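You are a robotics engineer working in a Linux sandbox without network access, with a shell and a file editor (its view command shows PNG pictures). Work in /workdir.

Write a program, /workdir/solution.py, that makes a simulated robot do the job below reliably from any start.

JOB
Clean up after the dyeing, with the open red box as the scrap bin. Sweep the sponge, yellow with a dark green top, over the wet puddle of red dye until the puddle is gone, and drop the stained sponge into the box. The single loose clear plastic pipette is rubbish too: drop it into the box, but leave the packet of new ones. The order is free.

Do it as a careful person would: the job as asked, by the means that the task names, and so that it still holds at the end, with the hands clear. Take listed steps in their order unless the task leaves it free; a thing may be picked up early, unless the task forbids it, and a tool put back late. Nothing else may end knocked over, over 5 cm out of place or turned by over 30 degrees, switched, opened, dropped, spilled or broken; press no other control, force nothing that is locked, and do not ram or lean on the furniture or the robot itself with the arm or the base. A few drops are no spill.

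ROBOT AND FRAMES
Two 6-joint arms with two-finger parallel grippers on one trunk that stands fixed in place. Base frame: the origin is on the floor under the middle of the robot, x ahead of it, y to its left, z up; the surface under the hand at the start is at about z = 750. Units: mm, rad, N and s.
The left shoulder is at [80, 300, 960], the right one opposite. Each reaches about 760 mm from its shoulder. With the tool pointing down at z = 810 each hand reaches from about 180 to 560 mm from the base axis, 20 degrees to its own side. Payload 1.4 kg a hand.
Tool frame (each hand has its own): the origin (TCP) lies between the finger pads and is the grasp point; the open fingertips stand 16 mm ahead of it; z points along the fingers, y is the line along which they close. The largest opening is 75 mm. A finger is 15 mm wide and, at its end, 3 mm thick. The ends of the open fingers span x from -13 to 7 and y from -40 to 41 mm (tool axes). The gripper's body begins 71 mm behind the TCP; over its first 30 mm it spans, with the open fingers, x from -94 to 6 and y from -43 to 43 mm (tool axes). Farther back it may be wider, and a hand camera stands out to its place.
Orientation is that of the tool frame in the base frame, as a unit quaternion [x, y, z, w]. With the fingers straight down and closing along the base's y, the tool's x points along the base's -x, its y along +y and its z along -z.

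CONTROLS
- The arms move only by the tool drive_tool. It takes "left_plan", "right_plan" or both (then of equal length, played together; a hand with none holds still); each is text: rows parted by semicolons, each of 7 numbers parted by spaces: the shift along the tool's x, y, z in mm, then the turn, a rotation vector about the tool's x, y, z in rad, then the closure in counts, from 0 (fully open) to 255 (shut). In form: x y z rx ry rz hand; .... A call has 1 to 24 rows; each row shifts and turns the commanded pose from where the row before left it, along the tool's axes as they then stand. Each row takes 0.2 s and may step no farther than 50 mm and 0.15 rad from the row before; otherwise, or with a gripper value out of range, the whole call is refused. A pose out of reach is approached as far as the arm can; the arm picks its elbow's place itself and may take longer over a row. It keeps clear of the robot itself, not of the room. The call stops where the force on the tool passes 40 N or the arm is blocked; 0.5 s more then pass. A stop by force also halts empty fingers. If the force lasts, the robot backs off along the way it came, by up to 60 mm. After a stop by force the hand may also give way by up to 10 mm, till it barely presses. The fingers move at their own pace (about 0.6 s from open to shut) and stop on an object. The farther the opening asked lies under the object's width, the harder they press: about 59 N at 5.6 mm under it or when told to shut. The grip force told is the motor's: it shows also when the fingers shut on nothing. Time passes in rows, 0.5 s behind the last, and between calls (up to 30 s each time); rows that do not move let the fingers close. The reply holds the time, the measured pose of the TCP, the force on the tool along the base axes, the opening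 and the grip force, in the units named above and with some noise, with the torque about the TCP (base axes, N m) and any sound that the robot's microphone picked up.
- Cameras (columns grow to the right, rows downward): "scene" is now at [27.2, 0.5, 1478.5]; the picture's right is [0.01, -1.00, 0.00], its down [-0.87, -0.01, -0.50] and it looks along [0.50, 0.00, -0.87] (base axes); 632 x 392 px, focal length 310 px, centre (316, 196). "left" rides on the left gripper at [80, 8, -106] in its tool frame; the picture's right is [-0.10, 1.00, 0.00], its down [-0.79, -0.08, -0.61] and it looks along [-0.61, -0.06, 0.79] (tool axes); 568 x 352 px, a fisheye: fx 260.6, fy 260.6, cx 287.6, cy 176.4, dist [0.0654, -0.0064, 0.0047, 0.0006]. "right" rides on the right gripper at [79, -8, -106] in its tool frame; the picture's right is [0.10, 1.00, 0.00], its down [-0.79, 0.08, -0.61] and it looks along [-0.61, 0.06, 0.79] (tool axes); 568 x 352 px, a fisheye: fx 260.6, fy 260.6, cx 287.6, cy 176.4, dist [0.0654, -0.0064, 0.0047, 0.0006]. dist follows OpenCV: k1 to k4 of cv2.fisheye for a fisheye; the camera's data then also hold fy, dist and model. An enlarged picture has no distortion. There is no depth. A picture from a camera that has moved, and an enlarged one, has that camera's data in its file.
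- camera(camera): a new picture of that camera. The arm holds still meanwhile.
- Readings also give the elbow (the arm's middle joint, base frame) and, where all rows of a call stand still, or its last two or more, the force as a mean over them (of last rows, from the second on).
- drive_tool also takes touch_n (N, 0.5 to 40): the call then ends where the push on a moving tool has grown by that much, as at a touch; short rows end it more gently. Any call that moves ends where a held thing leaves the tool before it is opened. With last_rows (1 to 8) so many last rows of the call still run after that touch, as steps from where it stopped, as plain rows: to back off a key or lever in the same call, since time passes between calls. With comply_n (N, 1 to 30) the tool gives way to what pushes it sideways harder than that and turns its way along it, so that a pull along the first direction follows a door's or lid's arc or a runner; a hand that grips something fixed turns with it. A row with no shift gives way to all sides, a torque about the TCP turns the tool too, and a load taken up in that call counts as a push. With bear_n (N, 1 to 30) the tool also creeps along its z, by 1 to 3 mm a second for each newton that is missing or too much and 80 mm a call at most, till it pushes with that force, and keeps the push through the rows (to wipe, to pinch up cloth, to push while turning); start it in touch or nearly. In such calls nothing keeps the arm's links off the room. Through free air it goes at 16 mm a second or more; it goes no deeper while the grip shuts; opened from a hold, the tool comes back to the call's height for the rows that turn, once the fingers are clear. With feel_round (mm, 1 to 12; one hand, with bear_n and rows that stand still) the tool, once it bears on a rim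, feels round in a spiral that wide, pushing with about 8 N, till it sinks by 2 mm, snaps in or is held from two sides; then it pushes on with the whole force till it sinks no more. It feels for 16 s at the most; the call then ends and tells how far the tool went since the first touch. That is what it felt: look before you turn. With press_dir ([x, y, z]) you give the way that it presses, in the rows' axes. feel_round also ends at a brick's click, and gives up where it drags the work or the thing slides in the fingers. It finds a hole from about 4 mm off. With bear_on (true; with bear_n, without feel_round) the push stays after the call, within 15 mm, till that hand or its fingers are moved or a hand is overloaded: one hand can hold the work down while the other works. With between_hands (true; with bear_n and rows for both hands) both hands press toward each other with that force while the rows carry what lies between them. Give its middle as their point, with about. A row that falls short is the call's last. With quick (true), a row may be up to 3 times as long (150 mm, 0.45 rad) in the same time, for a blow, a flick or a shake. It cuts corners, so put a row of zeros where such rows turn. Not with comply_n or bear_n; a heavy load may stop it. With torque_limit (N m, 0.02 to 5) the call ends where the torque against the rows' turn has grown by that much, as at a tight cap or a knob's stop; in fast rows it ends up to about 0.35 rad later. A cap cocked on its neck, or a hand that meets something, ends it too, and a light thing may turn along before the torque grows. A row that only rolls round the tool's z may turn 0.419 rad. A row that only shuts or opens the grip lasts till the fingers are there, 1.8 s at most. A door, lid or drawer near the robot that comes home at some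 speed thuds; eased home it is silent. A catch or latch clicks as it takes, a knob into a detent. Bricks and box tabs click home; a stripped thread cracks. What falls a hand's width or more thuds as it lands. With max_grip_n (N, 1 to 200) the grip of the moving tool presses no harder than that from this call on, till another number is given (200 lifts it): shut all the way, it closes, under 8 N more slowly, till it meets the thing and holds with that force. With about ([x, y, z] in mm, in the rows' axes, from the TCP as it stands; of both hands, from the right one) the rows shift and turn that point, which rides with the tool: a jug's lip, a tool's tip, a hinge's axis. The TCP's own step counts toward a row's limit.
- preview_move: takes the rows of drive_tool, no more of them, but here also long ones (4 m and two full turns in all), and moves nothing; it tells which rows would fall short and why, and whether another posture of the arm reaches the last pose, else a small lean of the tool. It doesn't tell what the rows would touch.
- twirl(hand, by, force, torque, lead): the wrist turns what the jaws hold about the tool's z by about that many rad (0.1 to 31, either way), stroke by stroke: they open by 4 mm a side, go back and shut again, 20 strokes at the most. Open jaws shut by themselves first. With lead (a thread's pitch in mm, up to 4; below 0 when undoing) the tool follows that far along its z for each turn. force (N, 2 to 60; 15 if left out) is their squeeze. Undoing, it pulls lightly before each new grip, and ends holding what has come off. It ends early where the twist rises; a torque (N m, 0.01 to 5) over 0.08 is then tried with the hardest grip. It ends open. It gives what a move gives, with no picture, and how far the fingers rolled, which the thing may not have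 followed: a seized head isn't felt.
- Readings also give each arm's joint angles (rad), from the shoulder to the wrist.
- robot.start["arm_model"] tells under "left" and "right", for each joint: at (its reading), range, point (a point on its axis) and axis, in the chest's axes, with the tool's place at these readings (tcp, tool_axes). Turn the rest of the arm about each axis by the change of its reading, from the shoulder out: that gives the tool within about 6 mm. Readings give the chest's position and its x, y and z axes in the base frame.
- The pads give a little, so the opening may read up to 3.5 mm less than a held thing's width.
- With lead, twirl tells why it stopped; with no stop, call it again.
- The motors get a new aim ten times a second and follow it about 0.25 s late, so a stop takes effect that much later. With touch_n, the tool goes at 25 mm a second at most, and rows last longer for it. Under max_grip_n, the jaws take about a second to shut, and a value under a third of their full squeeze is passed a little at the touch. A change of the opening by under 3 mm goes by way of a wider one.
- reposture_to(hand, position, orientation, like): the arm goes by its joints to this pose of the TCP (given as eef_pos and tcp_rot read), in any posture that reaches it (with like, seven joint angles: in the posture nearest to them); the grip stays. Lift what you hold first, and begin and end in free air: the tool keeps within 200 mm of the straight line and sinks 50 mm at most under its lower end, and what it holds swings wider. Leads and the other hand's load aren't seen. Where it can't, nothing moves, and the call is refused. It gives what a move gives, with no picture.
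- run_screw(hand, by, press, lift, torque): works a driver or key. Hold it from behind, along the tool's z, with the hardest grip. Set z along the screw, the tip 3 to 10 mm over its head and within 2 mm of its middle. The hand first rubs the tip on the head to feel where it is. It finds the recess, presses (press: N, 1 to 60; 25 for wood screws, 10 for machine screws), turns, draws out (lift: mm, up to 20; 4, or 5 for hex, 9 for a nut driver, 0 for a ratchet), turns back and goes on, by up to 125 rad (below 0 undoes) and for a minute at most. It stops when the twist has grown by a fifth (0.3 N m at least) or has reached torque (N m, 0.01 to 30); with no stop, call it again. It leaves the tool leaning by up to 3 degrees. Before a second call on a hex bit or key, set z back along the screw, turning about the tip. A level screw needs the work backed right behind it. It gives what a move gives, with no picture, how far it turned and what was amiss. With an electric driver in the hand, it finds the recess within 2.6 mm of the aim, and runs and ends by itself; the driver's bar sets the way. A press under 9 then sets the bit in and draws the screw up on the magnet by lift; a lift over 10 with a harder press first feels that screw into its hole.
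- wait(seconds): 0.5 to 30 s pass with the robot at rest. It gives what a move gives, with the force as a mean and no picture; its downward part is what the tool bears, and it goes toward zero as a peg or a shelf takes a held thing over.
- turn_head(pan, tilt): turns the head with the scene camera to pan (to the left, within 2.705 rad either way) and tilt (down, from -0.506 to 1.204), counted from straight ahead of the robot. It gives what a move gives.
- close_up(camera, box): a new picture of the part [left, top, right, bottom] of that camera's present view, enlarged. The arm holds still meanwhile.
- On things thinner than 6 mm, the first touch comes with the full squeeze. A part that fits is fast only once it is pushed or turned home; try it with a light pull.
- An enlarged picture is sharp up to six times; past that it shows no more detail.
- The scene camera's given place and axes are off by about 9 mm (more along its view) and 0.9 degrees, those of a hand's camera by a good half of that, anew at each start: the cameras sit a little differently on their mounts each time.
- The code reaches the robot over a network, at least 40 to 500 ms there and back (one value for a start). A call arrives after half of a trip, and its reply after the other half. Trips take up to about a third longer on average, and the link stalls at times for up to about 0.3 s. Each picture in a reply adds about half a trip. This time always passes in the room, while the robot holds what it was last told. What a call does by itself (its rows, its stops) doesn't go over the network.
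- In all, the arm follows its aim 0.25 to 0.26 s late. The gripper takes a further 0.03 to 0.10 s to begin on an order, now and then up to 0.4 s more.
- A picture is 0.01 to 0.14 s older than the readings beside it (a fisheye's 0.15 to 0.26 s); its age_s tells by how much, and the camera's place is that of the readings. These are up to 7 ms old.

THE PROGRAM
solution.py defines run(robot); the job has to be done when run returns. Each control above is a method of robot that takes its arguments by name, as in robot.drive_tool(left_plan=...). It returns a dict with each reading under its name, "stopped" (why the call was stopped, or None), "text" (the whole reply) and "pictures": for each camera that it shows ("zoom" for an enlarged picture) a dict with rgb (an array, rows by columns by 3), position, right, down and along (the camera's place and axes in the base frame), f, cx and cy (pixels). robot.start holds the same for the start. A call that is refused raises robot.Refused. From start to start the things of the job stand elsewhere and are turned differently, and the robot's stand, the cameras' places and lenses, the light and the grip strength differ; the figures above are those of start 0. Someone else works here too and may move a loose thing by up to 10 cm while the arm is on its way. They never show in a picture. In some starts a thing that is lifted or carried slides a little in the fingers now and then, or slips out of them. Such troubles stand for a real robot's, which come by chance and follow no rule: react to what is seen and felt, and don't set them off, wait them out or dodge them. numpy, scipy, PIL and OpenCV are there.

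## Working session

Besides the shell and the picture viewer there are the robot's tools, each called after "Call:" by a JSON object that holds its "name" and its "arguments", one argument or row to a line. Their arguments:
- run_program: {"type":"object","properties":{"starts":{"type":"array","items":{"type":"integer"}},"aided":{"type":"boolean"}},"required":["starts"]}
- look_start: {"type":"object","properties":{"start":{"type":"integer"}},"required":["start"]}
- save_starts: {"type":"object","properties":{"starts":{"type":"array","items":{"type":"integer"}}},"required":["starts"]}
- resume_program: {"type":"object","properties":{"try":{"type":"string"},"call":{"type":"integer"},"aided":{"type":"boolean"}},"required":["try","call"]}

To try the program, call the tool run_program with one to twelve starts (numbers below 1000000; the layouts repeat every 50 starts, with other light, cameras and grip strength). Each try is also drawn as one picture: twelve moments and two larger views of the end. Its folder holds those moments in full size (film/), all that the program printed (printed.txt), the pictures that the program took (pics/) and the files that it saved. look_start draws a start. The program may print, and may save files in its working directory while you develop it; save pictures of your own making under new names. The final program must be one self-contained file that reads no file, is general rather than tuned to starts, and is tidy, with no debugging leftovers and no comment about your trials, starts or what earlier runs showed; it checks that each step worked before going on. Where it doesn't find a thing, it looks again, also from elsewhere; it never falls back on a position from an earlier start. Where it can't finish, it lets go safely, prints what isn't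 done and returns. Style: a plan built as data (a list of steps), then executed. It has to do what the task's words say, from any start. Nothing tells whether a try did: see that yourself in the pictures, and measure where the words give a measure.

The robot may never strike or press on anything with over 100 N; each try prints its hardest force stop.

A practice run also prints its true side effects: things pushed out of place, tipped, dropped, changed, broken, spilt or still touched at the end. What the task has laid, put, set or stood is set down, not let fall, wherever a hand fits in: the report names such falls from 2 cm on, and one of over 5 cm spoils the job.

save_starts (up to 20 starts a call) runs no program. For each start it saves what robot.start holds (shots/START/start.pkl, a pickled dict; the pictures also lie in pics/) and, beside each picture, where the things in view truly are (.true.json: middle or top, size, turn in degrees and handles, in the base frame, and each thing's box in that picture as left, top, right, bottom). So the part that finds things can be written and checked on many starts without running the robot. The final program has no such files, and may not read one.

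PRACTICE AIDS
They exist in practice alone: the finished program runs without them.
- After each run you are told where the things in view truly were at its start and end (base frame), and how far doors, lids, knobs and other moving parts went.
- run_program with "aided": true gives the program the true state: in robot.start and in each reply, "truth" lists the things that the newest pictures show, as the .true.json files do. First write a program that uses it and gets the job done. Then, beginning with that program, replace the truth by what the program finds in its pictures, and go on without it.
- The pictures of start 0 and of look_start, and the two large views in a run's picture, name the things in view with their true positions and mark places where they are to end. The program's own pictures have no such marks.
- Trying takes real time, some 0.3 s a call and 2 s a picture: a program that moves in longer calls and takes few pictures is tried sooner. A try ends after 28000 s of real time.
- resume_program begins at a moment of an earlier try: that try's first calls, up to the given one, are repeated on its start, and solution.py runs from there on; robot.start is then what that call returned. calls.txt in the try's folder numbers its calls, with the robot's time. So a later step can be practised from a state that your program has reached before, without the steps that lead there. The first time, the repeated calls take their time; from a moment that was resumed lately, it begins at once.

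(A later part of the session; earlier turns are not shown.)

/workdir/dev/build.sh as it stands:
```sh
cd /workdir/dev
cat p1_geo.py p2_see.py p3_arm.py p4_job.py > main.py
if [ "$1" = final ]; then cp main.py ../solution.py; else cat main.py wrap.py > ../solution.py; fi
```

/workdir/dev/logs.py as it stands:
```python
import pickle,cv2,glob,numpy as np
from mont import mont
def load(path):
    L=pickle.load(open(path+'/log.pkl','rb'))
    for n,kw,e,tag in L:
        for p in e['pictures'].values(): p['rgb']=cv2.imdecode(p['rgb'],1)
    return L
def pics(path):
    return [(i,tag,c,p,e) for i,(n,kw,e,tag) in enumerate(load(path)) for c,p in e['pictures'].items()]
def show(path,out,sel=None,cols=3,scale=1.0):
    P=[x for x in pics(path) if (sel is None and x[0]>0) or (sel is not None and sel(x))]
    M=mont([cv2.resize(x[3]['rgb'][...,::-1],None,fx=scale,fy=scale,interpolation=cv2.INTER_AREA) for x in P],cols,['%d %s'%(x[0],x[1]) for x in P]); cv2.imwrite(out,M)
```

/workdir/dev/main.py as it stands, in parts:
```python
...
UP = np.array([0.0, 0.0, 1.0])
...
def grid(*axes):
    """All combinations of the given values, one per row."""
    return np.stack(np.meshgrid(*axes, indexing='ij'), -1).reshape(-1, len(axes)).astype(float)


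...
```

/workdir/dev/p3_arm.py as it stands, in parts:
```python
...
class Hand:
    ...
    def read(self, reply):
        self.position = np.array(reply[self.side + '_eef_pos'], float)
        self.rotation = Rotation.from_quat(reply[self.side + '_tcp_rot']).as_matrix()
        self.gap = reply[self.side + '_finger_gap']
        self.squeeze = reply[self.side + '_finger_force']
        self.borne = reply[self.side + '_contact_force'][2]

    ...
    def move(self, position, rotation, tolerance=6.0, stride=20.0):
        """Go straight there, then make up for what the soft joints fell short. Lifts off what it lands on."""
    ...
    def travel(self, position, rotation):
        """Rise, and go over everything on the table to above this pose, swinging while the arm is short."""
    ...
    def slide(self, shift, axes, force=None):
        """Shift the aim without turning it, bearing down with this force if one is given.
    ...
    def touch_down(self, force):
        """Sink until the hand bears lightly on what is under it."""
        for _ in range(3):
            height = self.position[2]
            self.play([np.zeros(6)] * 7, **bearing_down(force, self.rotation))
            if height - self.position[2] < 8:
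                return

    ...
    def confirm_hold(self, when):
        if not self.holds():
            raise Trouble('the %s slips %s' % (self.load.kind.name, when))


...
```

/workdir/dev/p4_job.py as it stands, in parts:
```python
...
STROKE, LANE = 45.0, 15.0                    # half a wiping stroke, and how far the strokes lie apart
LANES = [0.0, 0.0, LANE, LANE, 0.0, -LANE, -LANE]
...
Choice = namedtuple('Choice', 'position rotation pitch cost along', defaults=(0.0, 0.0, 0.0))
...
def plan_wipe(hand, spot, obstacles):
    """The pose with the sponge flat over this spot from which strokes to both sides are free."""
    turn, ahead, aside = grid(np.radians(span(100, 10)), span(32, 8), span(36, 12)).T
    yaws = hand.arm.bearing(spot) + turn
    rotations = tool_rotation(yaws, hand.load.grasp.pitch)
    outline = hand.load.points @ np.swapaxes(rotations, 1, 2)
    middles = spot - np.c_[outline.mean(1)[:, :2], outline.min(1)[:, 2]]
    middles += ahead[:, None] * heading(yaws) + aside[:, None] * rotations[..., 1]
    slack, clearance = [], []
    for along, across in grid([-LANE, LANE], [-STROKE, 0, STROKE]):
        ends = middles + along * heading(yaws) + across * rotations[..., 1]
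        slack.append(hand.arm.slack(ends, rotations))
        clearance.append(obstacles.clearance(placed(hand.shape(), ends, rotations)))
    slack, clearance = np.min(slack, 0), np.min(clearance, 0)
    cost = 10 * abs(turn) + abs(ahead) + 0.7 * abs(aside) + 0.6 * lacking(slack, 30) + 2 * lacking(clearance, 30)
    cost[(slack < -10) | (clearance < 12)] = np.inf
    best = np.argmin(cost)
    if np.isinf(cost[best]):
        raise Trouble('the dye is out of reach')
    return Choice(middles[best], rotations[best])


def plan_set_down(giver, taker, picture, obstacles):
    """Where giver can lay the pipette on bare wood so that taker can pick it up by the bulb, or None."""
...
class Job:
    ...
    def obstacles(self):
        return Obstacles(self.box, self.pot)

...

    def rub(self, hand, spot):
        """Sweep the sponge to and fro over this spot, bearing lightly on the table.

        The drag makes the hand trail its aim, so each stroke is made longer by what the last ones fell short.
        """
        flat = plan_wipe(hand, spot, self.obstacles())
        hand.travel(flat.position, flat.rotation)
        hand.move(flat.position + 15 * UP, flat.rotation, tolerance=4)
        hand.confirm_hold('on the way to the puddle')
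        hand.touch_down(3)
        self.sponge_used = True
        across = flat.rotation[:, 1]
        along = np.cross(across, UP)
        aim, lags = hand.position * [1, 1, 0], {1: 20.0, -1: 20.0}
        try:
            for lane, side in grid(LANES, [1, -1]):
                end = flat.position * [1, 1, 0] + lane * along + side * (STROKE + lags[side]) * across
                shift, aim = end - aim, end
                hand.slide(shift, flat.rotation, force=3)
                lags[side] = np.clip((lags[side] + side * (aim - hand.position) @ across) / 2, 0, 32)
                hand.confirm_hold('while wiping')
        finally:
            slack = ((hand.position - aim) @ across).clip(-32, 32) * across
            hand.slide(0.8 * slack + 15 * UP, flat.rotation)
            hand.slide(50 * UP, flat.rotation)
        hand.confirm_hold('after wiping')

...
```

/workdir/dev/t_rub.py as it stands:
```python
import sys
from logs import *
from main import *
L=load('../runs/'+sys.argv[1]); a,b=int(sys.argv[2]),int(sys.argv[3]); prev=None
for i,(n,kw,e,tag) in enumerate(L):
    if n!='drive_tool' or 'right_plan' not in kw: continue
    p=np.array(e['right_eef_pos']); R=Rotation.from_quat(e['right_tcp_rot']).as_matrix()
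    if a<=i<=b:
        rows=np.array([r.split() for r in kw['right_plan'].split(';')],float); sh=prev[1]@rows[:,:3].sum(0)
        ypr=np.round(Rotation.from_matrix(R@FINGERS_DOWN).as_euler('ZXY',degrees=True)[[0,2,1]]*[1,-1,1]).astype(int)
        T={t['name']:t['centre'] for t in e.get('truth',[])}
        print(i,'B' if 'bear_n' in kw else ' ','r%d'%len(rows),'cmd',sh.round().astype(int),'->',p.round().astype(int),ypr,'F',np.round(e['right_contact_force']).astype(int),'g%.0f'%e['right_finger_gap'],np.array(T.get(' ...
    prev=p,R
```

Call:
{"name": "run_program", "arguments": {
  "starts": [105,110,123,127,130,133],
  "aided": true
}}

```text
start 105: the program ran to its end; ended at 279 s after 154 calls; force stops 0; side effects: none; picture: runs/026_start105/film.png
truly, at the start (base frame, mm): sponge middle [484.0, -45.0, 766.0]; gift box middle [632.0, -93.0, 798.0], turned 17.0 degrees; pipette middle [544.0, 262.0, 758.0], turned 33.0 degrees; place mat middle [527.0, 299.0, 751.0], turned -90.0 degrees; spice mould middle [475.0, 425.0, 760.0], turned -90.0 degrees; wooden wick holder middle [548.0, 285.0, 752.0], turned 38.0 degrees; square glass middle [560.0, 351.0, 780.0], turned -93.0 degrees; melting pot middle [538.0, 168.0, 773.0], turned -89.0 degrees; paper cup middle [592.0, 439.0, 796.0], turned 108.0 degrees; long candle wick middle [632.0, 334.0, 757.0], turned -85.0 degrees; fragrance bottle cap middle [617.0, 504.0, 806.0], turned -98.0 degrees; fragrance bottle middle [617.0, 504.0, 780.0], turned -98.0 degrees; short candle wick middle [730.0, -305.0, 756.0], turned 6.0 degrees; short candle wick middle [730.0, -280.0, 756.0], turned 3.0 degrees; short candle wick middle [730.0, -254.0, 756.0], turned 0.0 degrees; candle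 tin middle [700.0, -480.0, 773.0], turned -90.0 degrees
truly, at the end (base frame, mm): sponge middle [634.0, -98.0, 777.0]; gift box middle [632.0, -91.0, 798.0], turned 17.0 degrees; pipette middle [641.0, -92.0, 761.0], turned -31.0 degrees; spice mould middle [476.0, 423.0, 760.0], turned -90.0 degrees; square glass middle [561.0, 349.0, 780.0], turned -92.0 degrees; place mat middle [529.0, 297.0, 751.0], turned -90.0 degrees; paper cup middle [592.0, 437.0, 796.0], turned 108.0 degrees; wooden wick holder middle [550.0, 283.0, 752.0], turned 39.0 degrees; paper towel middle [471.0, 694.0, 751.0], its own corners [[362.0, 583.0, 754.0], [578.0, 581.0, 753.0], [580.0, 806.0, 757.0], [364.0, 808.0, 754.0]], 100% lying open; fragrance bottle cap middle [617.0, 502.0, 806.0], turned -98.0 degrees; paper towel middle [481.0, 705.0, 750.0], its own corners [[421.0, 562.0, 750.0], [627.0, 652.0, 750.0], [541.0, 849.0, 752.0], [335.0, 759.0, 748.0]], 100% lying open; fragrance bottle middle [617.0, 502.0, 780.0], turned -98.0 degrees; long candle wick middle [633.0, 332.0, 757.0], turned -84.0 degrees; melting pot middle [540.0, 167.0, 773.0], turned -89.0 degrees
find the box: done
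drop the pipette into the box: done
move the hands clear: done
wipe up the puddle: done
drop the sponge into the box: done
move the hands clear: done

start 110: the program ran to its end; ended at 280 s after 158 calls; force stops 0; side effects: none; picture: runs/026_start110/film.png
truly, at the start (base frame, mm): sponge middle [432.0, -89.0, 766.0]; gift box middle [565.0, -149.0, 798.0], turned 91.0 degrees; pipette middle [494.0, 162.0, 758.0], turned 33.0 degrees; spice mould middle [425.0, 325.0, 760.0], turned -90.0 degrees; square glass middle [510.0, 251.0, 780.0], turned -93.0 degrees; paper cup middle [542.0, 339.0, 796.0], turned 108.0 degrees; place mat middle [477.0, 199.0, 751.0], turned -90.0 degrees; wooden wick holder middle [498.0, 185.0, 752.0], turned 38.0 degrees; long candle wick middle [582.0, 234.0, 757.0], turned -85.0 degrees; melting pot middle [488.0, 68.0, 773.0], turned -89.0 degrees; short candle wick middle [680.0, -354.0, 756.0], turned 0.0 degrees; short candle wick middle [680.0, -380.0, 756.0], turned 3.0 degrees; paper towel middle [421.0, 594.0, 751.0], its own corners [[312.0, 483.0, 754.0], [528.0, 481.0, 753.0], [530.0, 706.0, 757.0], [314.0, 708.0, 754.0]], 100% lying open; paper towel middle [431.0, 605.0, 750.0], its own corners [[371.0, 462.0, 750.0], [577.0, 552.0, 750.0], [491.0, 749.0, 752.0], [285.0, 659.0, 748.0]], 100% lying open; leaf mould middle [708.0, 315.0, 755.0], turned -50.0 degrees; christmas mould middle [704.0, 367.0, 778.0], turned -104.0 degrees
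truly, at the end (base frame, mm): sponge middle [556.0, -159.0, 777.0]; gift box middle [565.0, -149.0, 798.0], turned 91.0 degrees; pipette middle [569.0, -152.0, 761.0], turned -43.0 degrees; spice mould middle [425.0, 324.0, 760.0], turned -90.0 degrees; paper towel middle [421.0, 594.0, 751.0], its own corners [[312.0, 483.0, 754.0], [528.0, 481.0, 753.0], [530.0, 706.0, 757.0], [314.0, 708.0, 754.0]], 100% lying open; paper towel middle [431.0, 605.0, 750.0], its own corners [[371.0, 462.0, 750.0], [577.0, 552.0, 750.0], [491.0, 749.0, 752.0], [285.0, 659.0, 748.0]], 100% lying open; paper cup middle [542.0, 338.0, 796.0], turned 108.0 degrees; fragrance bottle cap middle [567.0, 403.0, 806.0], turned -98.0 degrees; fragrance bottle middle [567.0, 403.0, 780.0], turned -98.0 degrees; square glass middle [510.0, 249.0, 780.0], turned -92.0 degrees; place mat middle [478.0, 198.0, 751.0], turned -90.0 degrees; wooden wick holder middle [499.0, 184.0, 752.0], turned 39.0 degrees; long candle wick middle [583.0, 233.0, 757.0], turned -85.0 degrees; short candle wick middle [680.0, -405.0, 756.0], turned 6.0 degrees; candle tin middle [650.0, -580.0, 773.0], turned -90.0 degrees; short candle wick middle [680.0, -380.0, 756.0], turned 3.0 degrees
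find the box: done
drop the pipette into the box: done
move the hands clear: done
wipe up the puddle: done
drop the sponge into the box: done
move the hands clear: done

start 123: the program ran to its end; ended at 374 s after 164 calls; force stops 0; side effects: none; picture: runs/026_start123/film.png
truly, at the start (base frame, mm): sponge middle [420.0, -130.0, 766.0]; gift box middle [577.0, -74.0, 798.0], turned -1.0 degrees; pipette middle [544.0, 212.0, 758.0], turned 33.0 degrees; spice mould middle [475.0, 375.0, 760.0], turned -90.0 degrees; place mat middle [527.0, 249.0, 751.0], turned -90.0 degrees; square glass middle [560.0, 301.0, 780.0], turned -93.0 degrees; wooden wick holder middle [548.0, 235.0, 752.0], turned 38.0 degrees; paper cup middle [592.0, 389.0, 796.0], turned 108.0 degrees; melting pot middle [538.0, 118.0, 773.0], turned -89.0 degrees; long candle wick middle [632.0, 284.0, 757.0], turned -85.0 degrees; short candle wick middle [730.0, -304.0, 756.0], turned 0.0 degrees; short candle wick middle [730.0, -330.0, 756.0], turned 3.0 degrees; short candle wick middle [730.0, -355.0, 756.0], turned 6.0 degrees; paper towel middle [471.0, 644.0, 751.0], its own corners [[362.0, 533.0, 754.0], [578.0, 531.0, 753.0], [580.0, 756.0, 757.0], [364.0, 758.0, 754.0]], 100% lying open; wooden wick holder middle [740.0, -415.0, 751.0], turned -2.0 degrees; taper candle middle [763.0, 197.0, 962.0], turned -90.0 degrees
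truly, at the end (base frame, mm): sponge middle [597.0, -46.0, 778.0]; gift box middle [586.0, -48.0, 798.0], turned -12.0 degrees; pipette middle [592.0, -49.0, 761.0], turned -60.0 degrees; spice mould middle [476.0, 379.0, 760.0], turned -90.0 degrees; paper towel middle [471.0, 644.0, 751.0], its own corners [[362.0, 533.0, 754.0], [578.0, 531.0, 753.0], [580.0, 756.0, 757.0], [364.0, 758.0, 754.0]], 100% lying open; paper towel middle [481.0, 655.0, 750.0], its own corners [[421.0, 512.0, 750.0], [627.0, 602.0, 750.0], [541.0, 799.0, 752.0], [335.0, 709.0, 748.0]], 100% lying open; paper cup middle [593.0, 393.0, 796.0], turned 108.0 degrees; square glass middle [561.0, 305.0, 780.0], turned -92.0 degrees; place mat middle [529.0, 254.0, 751.0], turned -90.0 degrees; fragrance bottle cap middle [618.0, 458.0, 806.0], turned -98.0 degrees; fragrance bottle middle [618.0, 458.0, 780.0], turned -98.0 degrees; wooden wick holder middle [551.0, 239.0, 752.0], turned 39.0 degrees; long candle wick middle [634.0, 289.0, 757.0], turned -84.0 degrees
find the box: done
drop the pipette into the box: done
move the hands clear: done
wipe up the puddle: done
drop the sponge into the box: done
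move the hands clear: done

start 127: the program ran to its end; ended at 270 s after 127 calls; force stops 0; side effects: none; picture: runs/026_start127/film.png
truly, at the start (base frame, mm): sponge middle [422.0, -87.0, 766.0]; gift box middle [578.0, -112.0, 798.0], turned -95.0 degrees; pipette middle [494.0, 212.0, 758.0], turned 33.0 degrees; spice mould middle [425.0, 375.0, 760.0], turned -90.0 degrees; square glass middle [510.0, 301.0, 780.0], turned -93.0 degrees; place mat middle [477.0, 249.0, 751.0], turned -90.0 degrees; wooden wick holder middle [498.0, 235.0, 752.0], turned 38.0 degrees; paper cup middle [542.0, 389.0, 796.0], turned 108.0 degrees; long candle wick middle [582.0, 284.0, 757.0], turned -85.0 degrees; melting pot middle [488.0, 118.0, 773.0], turned -89.0 degrees; short candle wick middle [680.0, -304.0, 756.0], turned 0.0 degrees; short candle wick middle [680.0, -330.0, 756.0], turned 3.0 degrees; short candle wick middle [680.0, -355.0, 756.0], turned 6.0 degrees; taper candle middle [713.0, 197.0, 962.0], turned -90.0 degrees; leaf mould middle [708.0, 365.0, 755.0], turned -50.0 degrees; wooden wick holder middle [690.0, -415.0, 751.0], turned -2.0 degrees
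truly, at the end (base frame, mm): sponge middle [583.0, -68.0, 787.0]; gift box middle [580.0, -95.0, 798.0], turned -103.0 degrees; pipette middle [593.0, -120.0, 806.0], turned -60.0 degrees; spice mould middle [426.0, 372.0, 760.0], turned -90.0 degrees; paper towel middle [421.0, 644.0, 751.0], its own corners [[312.0, 533.0, 754.0], [528.0, 531.0, 753.0], [530.0, 756.0, 757.0], [314.0, 758.0, 754.0]], 100% lying open; paper cup middle [543.0, 386.0, 796.0], turned 108.0 degrees; paper towel middle [431.0, 655.0, 750.0], its own corners [[371.0, 512.0, 750.0], [577.0, 602.0, 750.0], [491.0, 799.0, 752.0], [285.0, 709.0, 748.0]], 100% lying open; fragrance bottle cap middle [568.0, 451.0, 806.0], turned -98.0 degrees; square glass middle [511.0, 298.0, 780.0], turned -92.0 degrees; fragrance bottle middle [568.0, 451.0, 780.0], turned -98.0 degrees; place mat middle [479.0, 246.0, 751.0], turned -90.0 degrees; wooden wick holder middle [501.0, 232.0, 752.0], turned 39.0 degrees; long candle wick middle [584.0, 282.0, 757.0], turned -84.0 degrees; candle tin middle [650.0, -530.0, 773.0], turned -90.0 degrees; melting pot middle [491.0, 116.0, 773.0], turned -89.0 degrees; short candle wick middle [680.0, -355.0, 756.0], turned 6.0 degrees
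find the box: done
drop the pipette into the box: done
move the hands clear: done
wipe up the puddle: done
drop the sponge into the box: done
move the hands clear: done

start 130: the program ran to its end; ended at 286 s after 163 calls; force stops 0; side effects: none; picture: runs/026_start130/film.png
truly, at the start (base frame, mm): sponge middle [487.0, -74.0, 766.0]; gift box middle [700.0, -213.0, 798.0], turned 56.0 degrees; pipette middle [594.0, 162.0, 758.0], turned 33.0 degrees; spice mould middle [525.0, 325.0, 760.0], turned -90.0 degrees; square glass middle [610.0, 251.0, 780.0], turned -93.0 degrees; place mat middle [577.0, 199.0, 751.0], turned -90.0 degrees; paper cup middle [642.0, 339.0, 796.0], turned 108.0 degrees; wooden wick holder middle [598.0, 185.0, 752.0], turned 38.0 degrees; fragrance bottle cap middle [667.0, 404.0, 806.0], turned -98.0 degrees; fragrance bottle middle [667.0, 404.0, 780.0], turned -98.0 degrees; long candle wick middle [682.0, 234.0, 757.0], turned -85.0 degrees; melting pot middle [588.0, 68.0, 773.0], turned -89.0 degrees; paper towel middle [521.0, 594.0, 751.0], its own corners [[412.0, 483.0, 754.0], [628.0, 481.0, 753.0], [630.0, 706.0, 757.0], [414.0, 708.0, 754.0]], 100% lying open; paper towel middle [531.0, 605.0, 750.0], its own corners [[471.0, 462.0, 750.0], [677.0, 552.0, 750.0], [591.0, 749.0, 752.0], [385.0, 659.0, 748.0]], 100% lying open; short candle wick middle [780.0, -354.0, 756.0], turned 0.0 degrees; short candle wick middle [780.0, -380.0, 756.0], turned 3.0 degrees
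truly, at the end (base frame, mm): sponge middle [747.0, -239.0, 777.0]; gift box middle [743.0, -236.0, 799.0], turned 74.0 degrees; pipette middle [737.0, -231.0, 760.0], turned 34.0 degrees; spice mould middle [525.0, 324.0, 760.0], turned -90.0 degrees; paper towel middle [521.0, 594.0, 751.0], its own corners [[412.0, 483.0, 754.0], [628.0, 481.0, 753.0], [630.0, 706.0, 757.0], [414.0, 708.0, 754.0]], 100% lying open; paper towel middle [531.0, 605.0, 750.0], its own corners [[471.0, 462.0, 750.0], [677.0, 552.0, 750.0], [591.0, 749.0, 752.0], [385.0, 659.0, 748.0]], 100% lying open; paper cup middle [642.0, 338.0, 796.0], turned 108.0 degrees; fragrance bottle cap middle [667.0, 403.0, 806.0], turned -98.0 degrees; square glass middle [610.0, 250.0, 780.0], turned -92.0 degrees; fragrance bottle middle [667.0, 403.0, 780.0], turned -98.0 degrees; place mat middle [578.0, 199.0, 751.0], turned -90.0 degrees
find the box: done
drop the pipette into the box: done
move the hands clear: done
wipe up the puddle: done
drop the sponge into the box: done
move the hands clear: done

start 133: the program ran to its end; ended at 237 s after 119 calls; force stops 0; side effects: none; picture: runs/026_start133/film.png
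truly, at the start (base frame, mm): sponge middle [331.0, -90.0, 766.0]; gift box middle [487.0, -79.0, 798.0], turned -4.0 degrees; pipette middle [494.0, 212.0, 758.0], turned 33.0 degrees; spice mould middle [425.0, 375.0, 760.0], turned -90.0 degrees; square glass middle [510.0, 301.0, 780.0], turned -93.0 degrees; place mat middle [477.0, 249.0, 751.0], turned -90.0 degrees; wooden wick holder middle [498.0, 235.0, 752.0], turned 38.0 degrees; paper cup middle [542.0, 389.0, 796.0], turned 108.0 degrees; long candle wick middle [582.0, 284.0, 757.0], turned -85.0 degrees; melting pot middle [488.0, 118.0, 773.0], turned -89.0 degrees; fragrance bottle cap middle [567.0, 454.0, 806.0], turned -98.0 degrees; fragrance bottle middle [567.0, 454.0, 780.0], turned -98.0 degrees; short candle wick middle [680.0, -304.0, 756.0], turned 0.0 degrees; short candle wick middle [680.0, -330.0, 756.0], turned 3.0 degrees; short candle wick middle [680.0, -355.0, 756.0], turned 6.0 degrees; taper candle middle [713.0, 197.0, 962.0], turned -90.0 degrees
truly, at the end (base frame, mm): sponge middle [480.0, -81.0, 777.0]; gift box middle [493.0, -76.0, 798.0], turned -2.0 degrees; pipette middle [503.0, -77.0, 761.0], turned -52.0 degrees; spice mould middle [426.0, 371.0, 760.0], turned -90.0 degrees; paper towel middle [421.0, 644.0, 751.0], its own corners [[312.0, 533.0, 754.0], [528.0, 531.0, 753.0], [530.0, 756.0, 757.0], [314.0, 758.0, 754.0]], 100% lying open; paper cup middle [543.0, 386.0, 796.0], turned 108.0 degrees; paper towel middle [431.0, 655.0, 750.0], its own corners [[371.0, 512.0, 750.0], [577.0, 602.0, 750.0], [491.0, 799.0, 752.0], [285.0, 709.0, 748.0]], 100% lying open; fragrance bottle cap middle [568.0, 451.0, 806.0], turned -98.0 degrees; square glass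 middle [511.0, 298.0, 780.0], turned -92.0 degrees; fragrance bottle middle [568.0, 451.0, 780.0], turned -98.0 degrees; place mat middle [479.0, 246.0, 751.0], turned -90.0 degrees; wooden wick holder middle [500.0, 232.0, 752.0], turned 39.0 degrees; long candle wick middle [584.0, 282.0, 757.0], turned -84.0 degrees; candle tin middle [650.0, -530.0, 773.0], turned -90.0 degrees; melting pot middle [491.0, 116.0, 773.0], turned -89.0 degrees; short candle wick middle [680.0, -355.0, 756.0], turned 6.0 degrees
find the box: done
drop the pipette into the box: done
move the hands clear: done
wipe up the puddle: done
drop the sponge into the box: done
move the hands clear: done
```

```bash
cd /workdir/dev && python ev.py 026
```

```text
026_start105 stain 0.039 0.025 0.022 | gaps 32 35 27 | | swings 0 relay 0
026_start110 stain 0.025 0.018 0.019 | gaps 34 28 28 | | swings 0 relay 0
026_start123 stain 0.050 0.012 0.014 | gaps 33 27 26 | 104:gif[-4  7  0]@rub 105:gif[11  2  0]@rub 107:gif[6 1 0]@rub 131:gif[-4 15  1]@rub | swings 0 relay 0
026_start127 stain 0.014 0.014 | gaps 31 24 24 | 72:gif[1 3 0]@rub 74:gif[ 1 13  0]@rub | swings 0 relay 0
026_start130 stain 0.015 0.013 | gaps 36 31 30 | 60:pip[5 8 0]@grip 108:gif[26 -9  0]@rub 110:gif[ 17 -14   0]@rub 156:pip[-7 -1 -1]@drop_in_ | swings 0 relay 1
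026_start133 stain 0.017 0.016 | gaps 33 27 27 | 68:gif[3 1 0]@rub 94:gif[3 2 0]@rub | swings 0 relay 0
```

View /workdir/out/m.png

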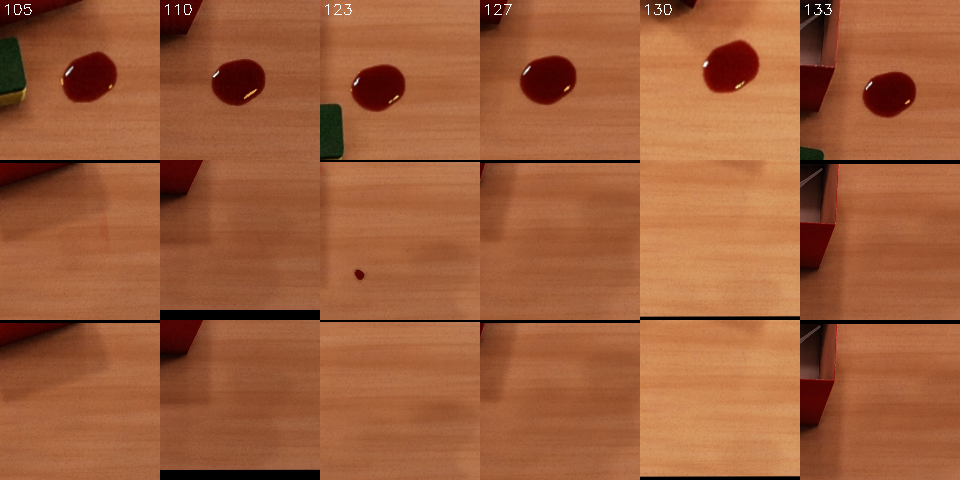

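```bash
cd /workdir/dev && python t_rub.py 026_start130 98 122; grep -n "plan_wipe\|find_puddle" ../runs/026_start130/trace.txt; echo; python t_rub.py 026_start123 96 116;  grep -n "plan_wipe\|find_puddle" ../runs/026_start123/trace.txt; echo; python t_rub.py 026_start127 62 84;  grep -n "plan_wipe\|find_puddle" ../runs/026_start127/trace.txt
```

```text
99   r10 cmd [ 72  82 -12] -> [ 540 -273  916] [34 22 -1] F [-11  -1  -3] g30 [ 543 -273  906] [ 700 -213] 
100   r7 cmd [   1    2 -125] -> [ 541 -269  794] [34 21  0] F [1 0 2] g30 [ 543 -269  786] [ 700 -213] 
101 B r7 cmd [0 0 0] -> [ 541 -269  776] [34 21  0] F [-1 -1  1] g30 [ 543 -269  768] [ 700 -213] 
102 B r7 cmd [0 0 0] -> [ 542 -269  772] [34 21  0] F [-2 -1  4] g30 [ 543 -269  767] [ 700 -213] 
103 B r4 cmd [-38  52   0] -> [ 531 -242  773] [32 24 -7] F [ 6 -4  5] g28 [ 535 -248  767] [ 700 -213] 
104 B r7 cmd [  68 -109   15] -> [ 554 -285  771] [36 21  8] F [-10   4   7] g26 [ 554 -276  768] [ 700 -213] 
105 B r7 cmd [-81 111  20] -> [ 534 -234  774] [32 25 -7] F [ 5 -6  7] g26 [ 538 -241  767] [ 700 -213] 
106 B r8 cmd [  79 -126   19] -> [ 565 -294  770] [36 22  8] F [-14   6   9] g26 [ 566 -285  768] [ 700 -213] 
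107 B r8 cmd [-78 132  22] -> [ 543 -228  774] [31 24 -8] F [ 6 -4  6] g26 [ 548 -236  767] [ 700 -213] 
108 B r8 cmd [  79 -130   21] -> [ 583 -285  771] [36 23  7] F [-11   6   6] g26 [ 583 -276  768] [ 726 -222] 
109 B r8 cmd [-91 123  19] -> [ 553 -224  774] [32 27 -8] F [ 7 -5  4] g26 [ 559 -232  768] [ 726 -222] 
110 B r8 cmd [  80 -130   22] -> [ 580 -277  771] [37 23  9] F [-11   8   8] g26 [ 579 -268  768] [ 743 -236] 
111 B r8 cmd [-103  113   23] -> [ 546 -227  774] [32 29 -8] F [ 8 -4  6] g26 [ 552 -234  768] [ 743 -236] 
112 B r8 cmd [  81 -129   22] -> [ 572 -282  771] [37 24  9] F [-7  7  8] g25 [ 572 -272  768] [ 743 -236] 
113 B r8 cmd [-104  112   22] -> [ 537 -234  774] [32 29 -8] F [ 6 -5  6] g25 [ 544 -240  768] [ 743 -236] 
114 B r8 cmd [  80 -129   23] -> [ 561 -289  771] [37 25  9] F [-9  8  8] g25 [ 562 -278  769] [ 743 -236] 
115 B r8 cmd [-92 121  24] -> [ 533 -239  774] [32 28 -9] F [ 8 -4  5] g25 [ 540 -245  768] [ 743 -236] 
116 B r8 cmd [  80 -130   24] -> [ 558 -293  770] [37 24  9] F [-9  7  9] g25 [ 558 -282  768] [ 743 -236] 
117   r2 cmd [-14  18  19] -> [ 557 -296  773] [36 24  4] F [6 2 3] g26 [ 559 -288  768] [ 743 -236] 
118   r3 cmd [ 0 -5 50] -> [ 549 -318  804] [34 20  2] F [ 0  1 -3] g26 [ 551 -313  794] [ 743 -236] 
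119   r3 cmd [ 0  0 55] -> [ 548 -318  858] [34 20  2] F [ 1  1 -3] g26 [ 550 -313  848] [ 743 -236] 
120   r3 cmd [ 1  0 51] -> [ 549 -318  910] [34 20  1] F [-2  0 -3] g26 [ 551 -313  900] [ 743 -236] 
121   r9 cmd [-31 -68   9] -> [ 492 -378  922] [-10  21   0] F [-2  2 -1] g26 [ 496 -375  911] [ 743 -236] 
48:79 t128 find_puddle [ 542.5 -273.   750. ] yaw 0 s 1297.000 34.6
61:98 t172 plan_wipe [ 540. -271.  775.] ypr[34. 21.  0.] cost 0 along 0
65:124 t221 plan_wipe [ 539. -267.  775.] ypr[ 4. 21.  0.] cost 0 along 0

96   r6 cmd [  -3    4 -119] -> [ 462 -198  797] [55 22  0] F [-7 -1  1] g26 [ 466 -196  782] [577 -74] 
97   r1 cmd [-1  0 -7] -> [ 459 -197  788] [55 21  0] F [-3 -2  1] g26 [ 463 -196  774] [577 -74] 
98 B r7 cmd [0 0 0] -> [ 462 -196  780] [55 21  0] F [-2 -1  4] g26 [ 465 -196  768] [577 -74] 
99 B r7 cmd [0 0 0] -> [ 462 -196  777] [55 21  0] F [-1 -1  5] g26 [ 466 -196  767] [577 -74] 
100 B r4 cmd [-54  35   0] -> [ 439 -167  776] [54 24 -5] F [ 7 -3  6] g26 [ 447 -173  767] [577 -74] 
101 B r7 cmd [105 -76  12] -> [ 499 -217  773] [56 22  5] F [-11   0   6] g26 [ 500 -209  766] [577 -74] 
102 B r7 cmd [-111   75   11] -> [ 453 -165  774] [53 26 -9] F [ 7 -3  6] g26 [ 463 -171  766] [577 -74] 
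103 B r7 cmd [108 -80  20] -> [ 498 -210  771] [56 24  6] F [-10   3   8] g26 [ 499 -201  766] [578 -74] 
104 B r8 cmd [-110   92   16] -> [ 456 -151  774] [53 26 -9] F [ 6 -4  6] g26 [ 466 -158  767] [574 -67] 
105 B r8 cmd [116 -88  23] -> [ 512 -203  772] [56 23  5] F [-10   3   8] g26 [ 513 -194  766] [585 -65] 
106 B r8 cmd [-122   82   13] -> [ 463 -150  774] [ 52  27 -10] F [ 7 -4  8] g26 [ 475 -157  767] [585 -65] 
107 B r8 cmd [116 -89  26] -> [ 511 -198  771] [56 24  6] F [-12   2   9] g26 [ 512 -188  766] [591 -64] 
108 B r8 cmd [-131   69   15] -> [ 459 -156  774] [ 53  29 -10] F [ 6 -4  8] g26 [ 471 -163  767] [591 -64] 
109 B r8 cmd [118 -89  27] -> [ 503 -206  771] [57 25  7] F [-10   4  10] g26 [ 504 -195  766] [591 -64] 
110 B r8 cmd [-134   69   18] -> [ 452 -169  774] [ 53  29 -11] F [ 8 -4  7] g26 [ 465 -175  767] [591 -64] 
111 B r8 cmd [121 -91  29] -> [ 493 -216  771] [57 25  8] F [-10   5   9] g26 [ 494 -204  766] [591 -64] 
112 B r8 cmd [-128   83   22] -> [ 447 -173  774] [ 53  28 -10] F [ 8 -5  7] g26 [ 459 -178  767] [591 -64] 
113 B r8 cmd [121 -91  28] -> [ 496 -225  771] [56 24  7] F [-11   3   7] g26 [ 497 -213  766] [591 -64] 
114   r2 cmd [-20  12  18] -> [ 494 -225  776] [56 24  3] F [8 2 1] g26 [ 497 -216  767] [591 -64] 
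115   r3 cmd [ 0 -3 50] -> [ 489 -238  811] [55 20  2] F [-1  1 -3] g26 [ 491 -231  796] [591 -64] 
116   r3 cmd [ 0  0 55] -> [ 488 -237  866] [55 20  2] F [-2  1 -4] g26 [ 490 -232  850] [591 -64] 
37:53 t105 find_puddle [ 505.  -235.5  750. ] yaw 0 s 1105.000 32.3
49:69 t156 plan_wipe [ 499. -224.  775.] ypr[71. 21.  0.] cost 0 along 0
52:94 t215 plan_wipe [ 461. -199.  775.] ypr[55. 21.  0.] cost 0 along 0
56:121 t276 plan_wipe [ 496. -222.  775.] ypr[41. 21. -0.] cost 0 along 0

63   r9 cmd [  0 137 -13] -> [ 445 -241  908] [28 22 -1] F [ 1  0 -2] g24 [ 453 -237  895] [ 578 -112] 
64   r6 cmd [  -5    4 -118] -> [ 440 -236  796] [30 21 -1] F [ 0 -1  3] g24 [ 449 -233  783] [ 578 -112] 
65   r1 cmd [-2  0 -6] -> [ 439 -235  791] [30 22  0] F [1 0 1] g24 [ 447 -231  778] [ 578 -112] 
66 B r7 cmd [0 0 0] -> [ 441 -235  780] [30 22  0] F [-3  0  4] g24 [ 449 -231  768] [ 578 -112] 
67 B r7 cmd [0 0 0] -> [ 442 -235  778] [30 22  0] F [-1  0  5] g25 [ 449 -231  768] [ 578 -112] 
68 B r4 cmd [-36  55   0] -> [ 428 -195  774] [29 24 -5] F [ 3 -4  3] g25 [ 439 -195  767] [ 578 -112] 
69 B r7 cmd [  63 -113   11] -> [ 471 -271  774] [32 24  3] F [-6  4  7] g25 [ 478 -260  767] [ 578 -112] 
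70 B r7 cmd [-69 112   8] -> [ 444 -196  772] [28 27 -7] F [ 4 -5  7] g25 [ 456 -197  767] [ 578 -112] 
71 B r7 cmd [  61 -115   16] -> [ 476 -264  772] [32 26  4] F [-6  4  9] g25 [ 483 -253  767] [ 578 -112] 
72 B r7 cmd [-61 124  11] -> [ 450 -184  772] [28 27 -7] F [ 4 -4  7] g25 [ 462 -185  767] [ 579 -109] 
73 B r7 cmd [  65 -122   16] -> [ 488 -258  773] [32 26  4] F [-6  6  8] g25 [ 495 -247  767] [ 579 -109] 
74 B r8 cmd [-75 119   9] -> [ 456 -181  771] [28 28 -7] F [ 4 -5  6] g25 [ 470 -183  767] [580 -96] 
75 B r8 cmd [  65 -124   18] -> [ 492 -257  772] [32 26  4] F [-9  6  9] g25 [ 499 -245  767] [580 -96] 
76 B r8 cmd [-89 113   8] -> [ 450 -184  770] [28 30 -8] F [ 5 -5  8] g25 [ 464 -185  767] [580 -96] 
77 B r8 cmd [  66 -126   19] -> [ 482 -261  771] [33 28  4] F [-7  7  9] g25 [ 489 -248  767] [580 -96] 
78 B r8 cmd [-90 113   8] -> [ 439 -191  770] [28 31 -8] F [ 5 -5  8] g25 [ 454 -192  767] [580 -96] 
79 B r8 cmd [  67 -127   20] -> [ 471 -271  771] [33 28  4] F [-5  6  9] g25 [ 478 -259  767] [580 -96] 
80 B r8 cmd [-78 122  10] -> [ 434 -193  771] [28 29 -8] F [ 6 -6  7] g25 [ 448 -195  767] [580 -96] 
81 B r8 cmd [  66 -126   20] -> [ 467 -272  771] [32 27  4] F [-5  6  8] g25 [ 474 -260  767] [580 -96] 
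82   r2 cmd [-10  13  16] -> [ 462 -274  776] [32 26  2] F [6 1 2] g25 [ 471 -265  768] [580 -96] 
83   r3 cmd [-3 -4 50] -> [ 440 -285  808] [30 21  1] F [-2  1 -3] g24 [ 448 -279  795] [580 -96] 
84   r3 cmd [ 0  0 55] -> [ 442 -286  864] [30 20  1] F [ 0  0 -2] g24 [ 449 -281  850] [580 -96] 
31:45 t77 find_puddle [ 449.5 -247.5  750. ] yaw 0 s 1241.000 33.8
44:62 t134 plan_wipe [ 439. -236.  775.] ypr[30. 21.  0.] cost 0 along 0
48:89 t190 plan_wipe [ 438. -235.  775.] ypr[20. 21. -0.] cost 0 along 0
```

```bash
cd /workdir/dev && python - <<'EOF'
s=open('p4_job.py').read()
old=s[s.index("    def rub(self, hand, spot):"):s.index("    # steps\n")]
new='''    def rub(self, hand, spot):
        """Sweep the sponge to and fro over this spot, bearing lightly on the table.

        Drag and pressure bend the soft arm, so each stroke's aim allows for what the earlier ones were off.
        """
        flat = plan_wipe(hand, spot, self.obstacles())
        hand.travel(flat.position, flat.rotation)
        hand.move(flat.position + 15 * UP, flat.rotation, tolerance=4)
        hand.confirm_hold('on the way to the puddle')
        hand.touch_down(3)
        self.sponge_used = True
        axes = np.array([np.cross(flat.rotation[:, 1], UP), flat.rotation[:, 1]])    # ahead and across
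        aim = axes @ (hand.position - flat.position)
        allowance = {side: np.array([-12.0, 22.0 * side]) for side in (1, -1)}
        try:
            for lane, side in grid(LANES, [1, -1]):
                before, aim = aim, allowance[side] + [lane, side * STROKE]
                hand.slide((aim - before) @ axes, flat.rotation, force=3)
                off = aim - axes @ (hand.position - flat.position)
                allowance[side] = np.clip((allowance[side] + off) / 2, -32, 32)
                hand.confirm_hold('while wiping')
        finally:
            hand.slide(25 * UP - aim @ axes, flat.rotation)
            hand.slide(45 * UP, flat.rotation)

'''
s=s.replace(old,new)
s=s.replace("for along, across in grid([-LANE, LANE], [-STROKE, 0, STROKE]):","for along, across in grid([-LANE, LANE + 5], [-STROKE, 0, STROKE]):")
s=s.replace("    return Choice(middles[best], rotations[best])\n\n\ndef plan_set_down","    return Choice(middles[best], rotations[best], cost=cost[best])\n\n\ndef plan_set_down")
open('p4_job.py','w').write(s)
EOF
sh build.sh; python -c "import main"; cat t_wipe.py
```

```text
from t_plan import *
def f(s):
    d,J,T,pp=world(s); pic=balanced(d['pictures']['scene'],J.gains); b=find_box(pic)
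    if not b: return '%d nobox'%s
    pic['position']=pic['position']+(J.box.place-b.place)*[1,1,0]; pu=find_puddle(pic,J.box)
    if not pu: return '%d nopuddle'%s
    c=np.array(T['sponge']['corners']); sp=Thing(np.array(T['sponge']['centre']),np.arctan2(*(c[1]-c[0])[1::-1]),1,SPONGE_SIZE)
    h=J.right; g=sponge_grasp(h,sp,21,J.obstacles()); h.load=sponge_load(sp,g); h.gap=28; h.opening=0
    w=plan_wipe(h,pu.place,J.obstacles()); ac=w.rotation[:,1]; al=np.cross(ac,UP)
    cl=min(J.obstacles().clearance(placed(h.shape(),w.position+a*al+k*ac,w.rotation)) for a in (-LANE,LANE) for k in (-STROKE,0,STROKE))
    m=placed(h.load.points,w.position,w.rotation).mean(0)-pu.place
    return '%d pud%s d%.0f grasp%s c%.0f wipe%s off %.0f,%.0f clr %.0f slack %.0f'%(s,pu.place[:2].round(),apart(pu,J.box),ypr(g),g.cost,ypr(w),m@al,m@ac,cl,h.arm.slack(w.position,w.rotation))
print('\n'.join(Pool(2).map(f,range(36))))
```

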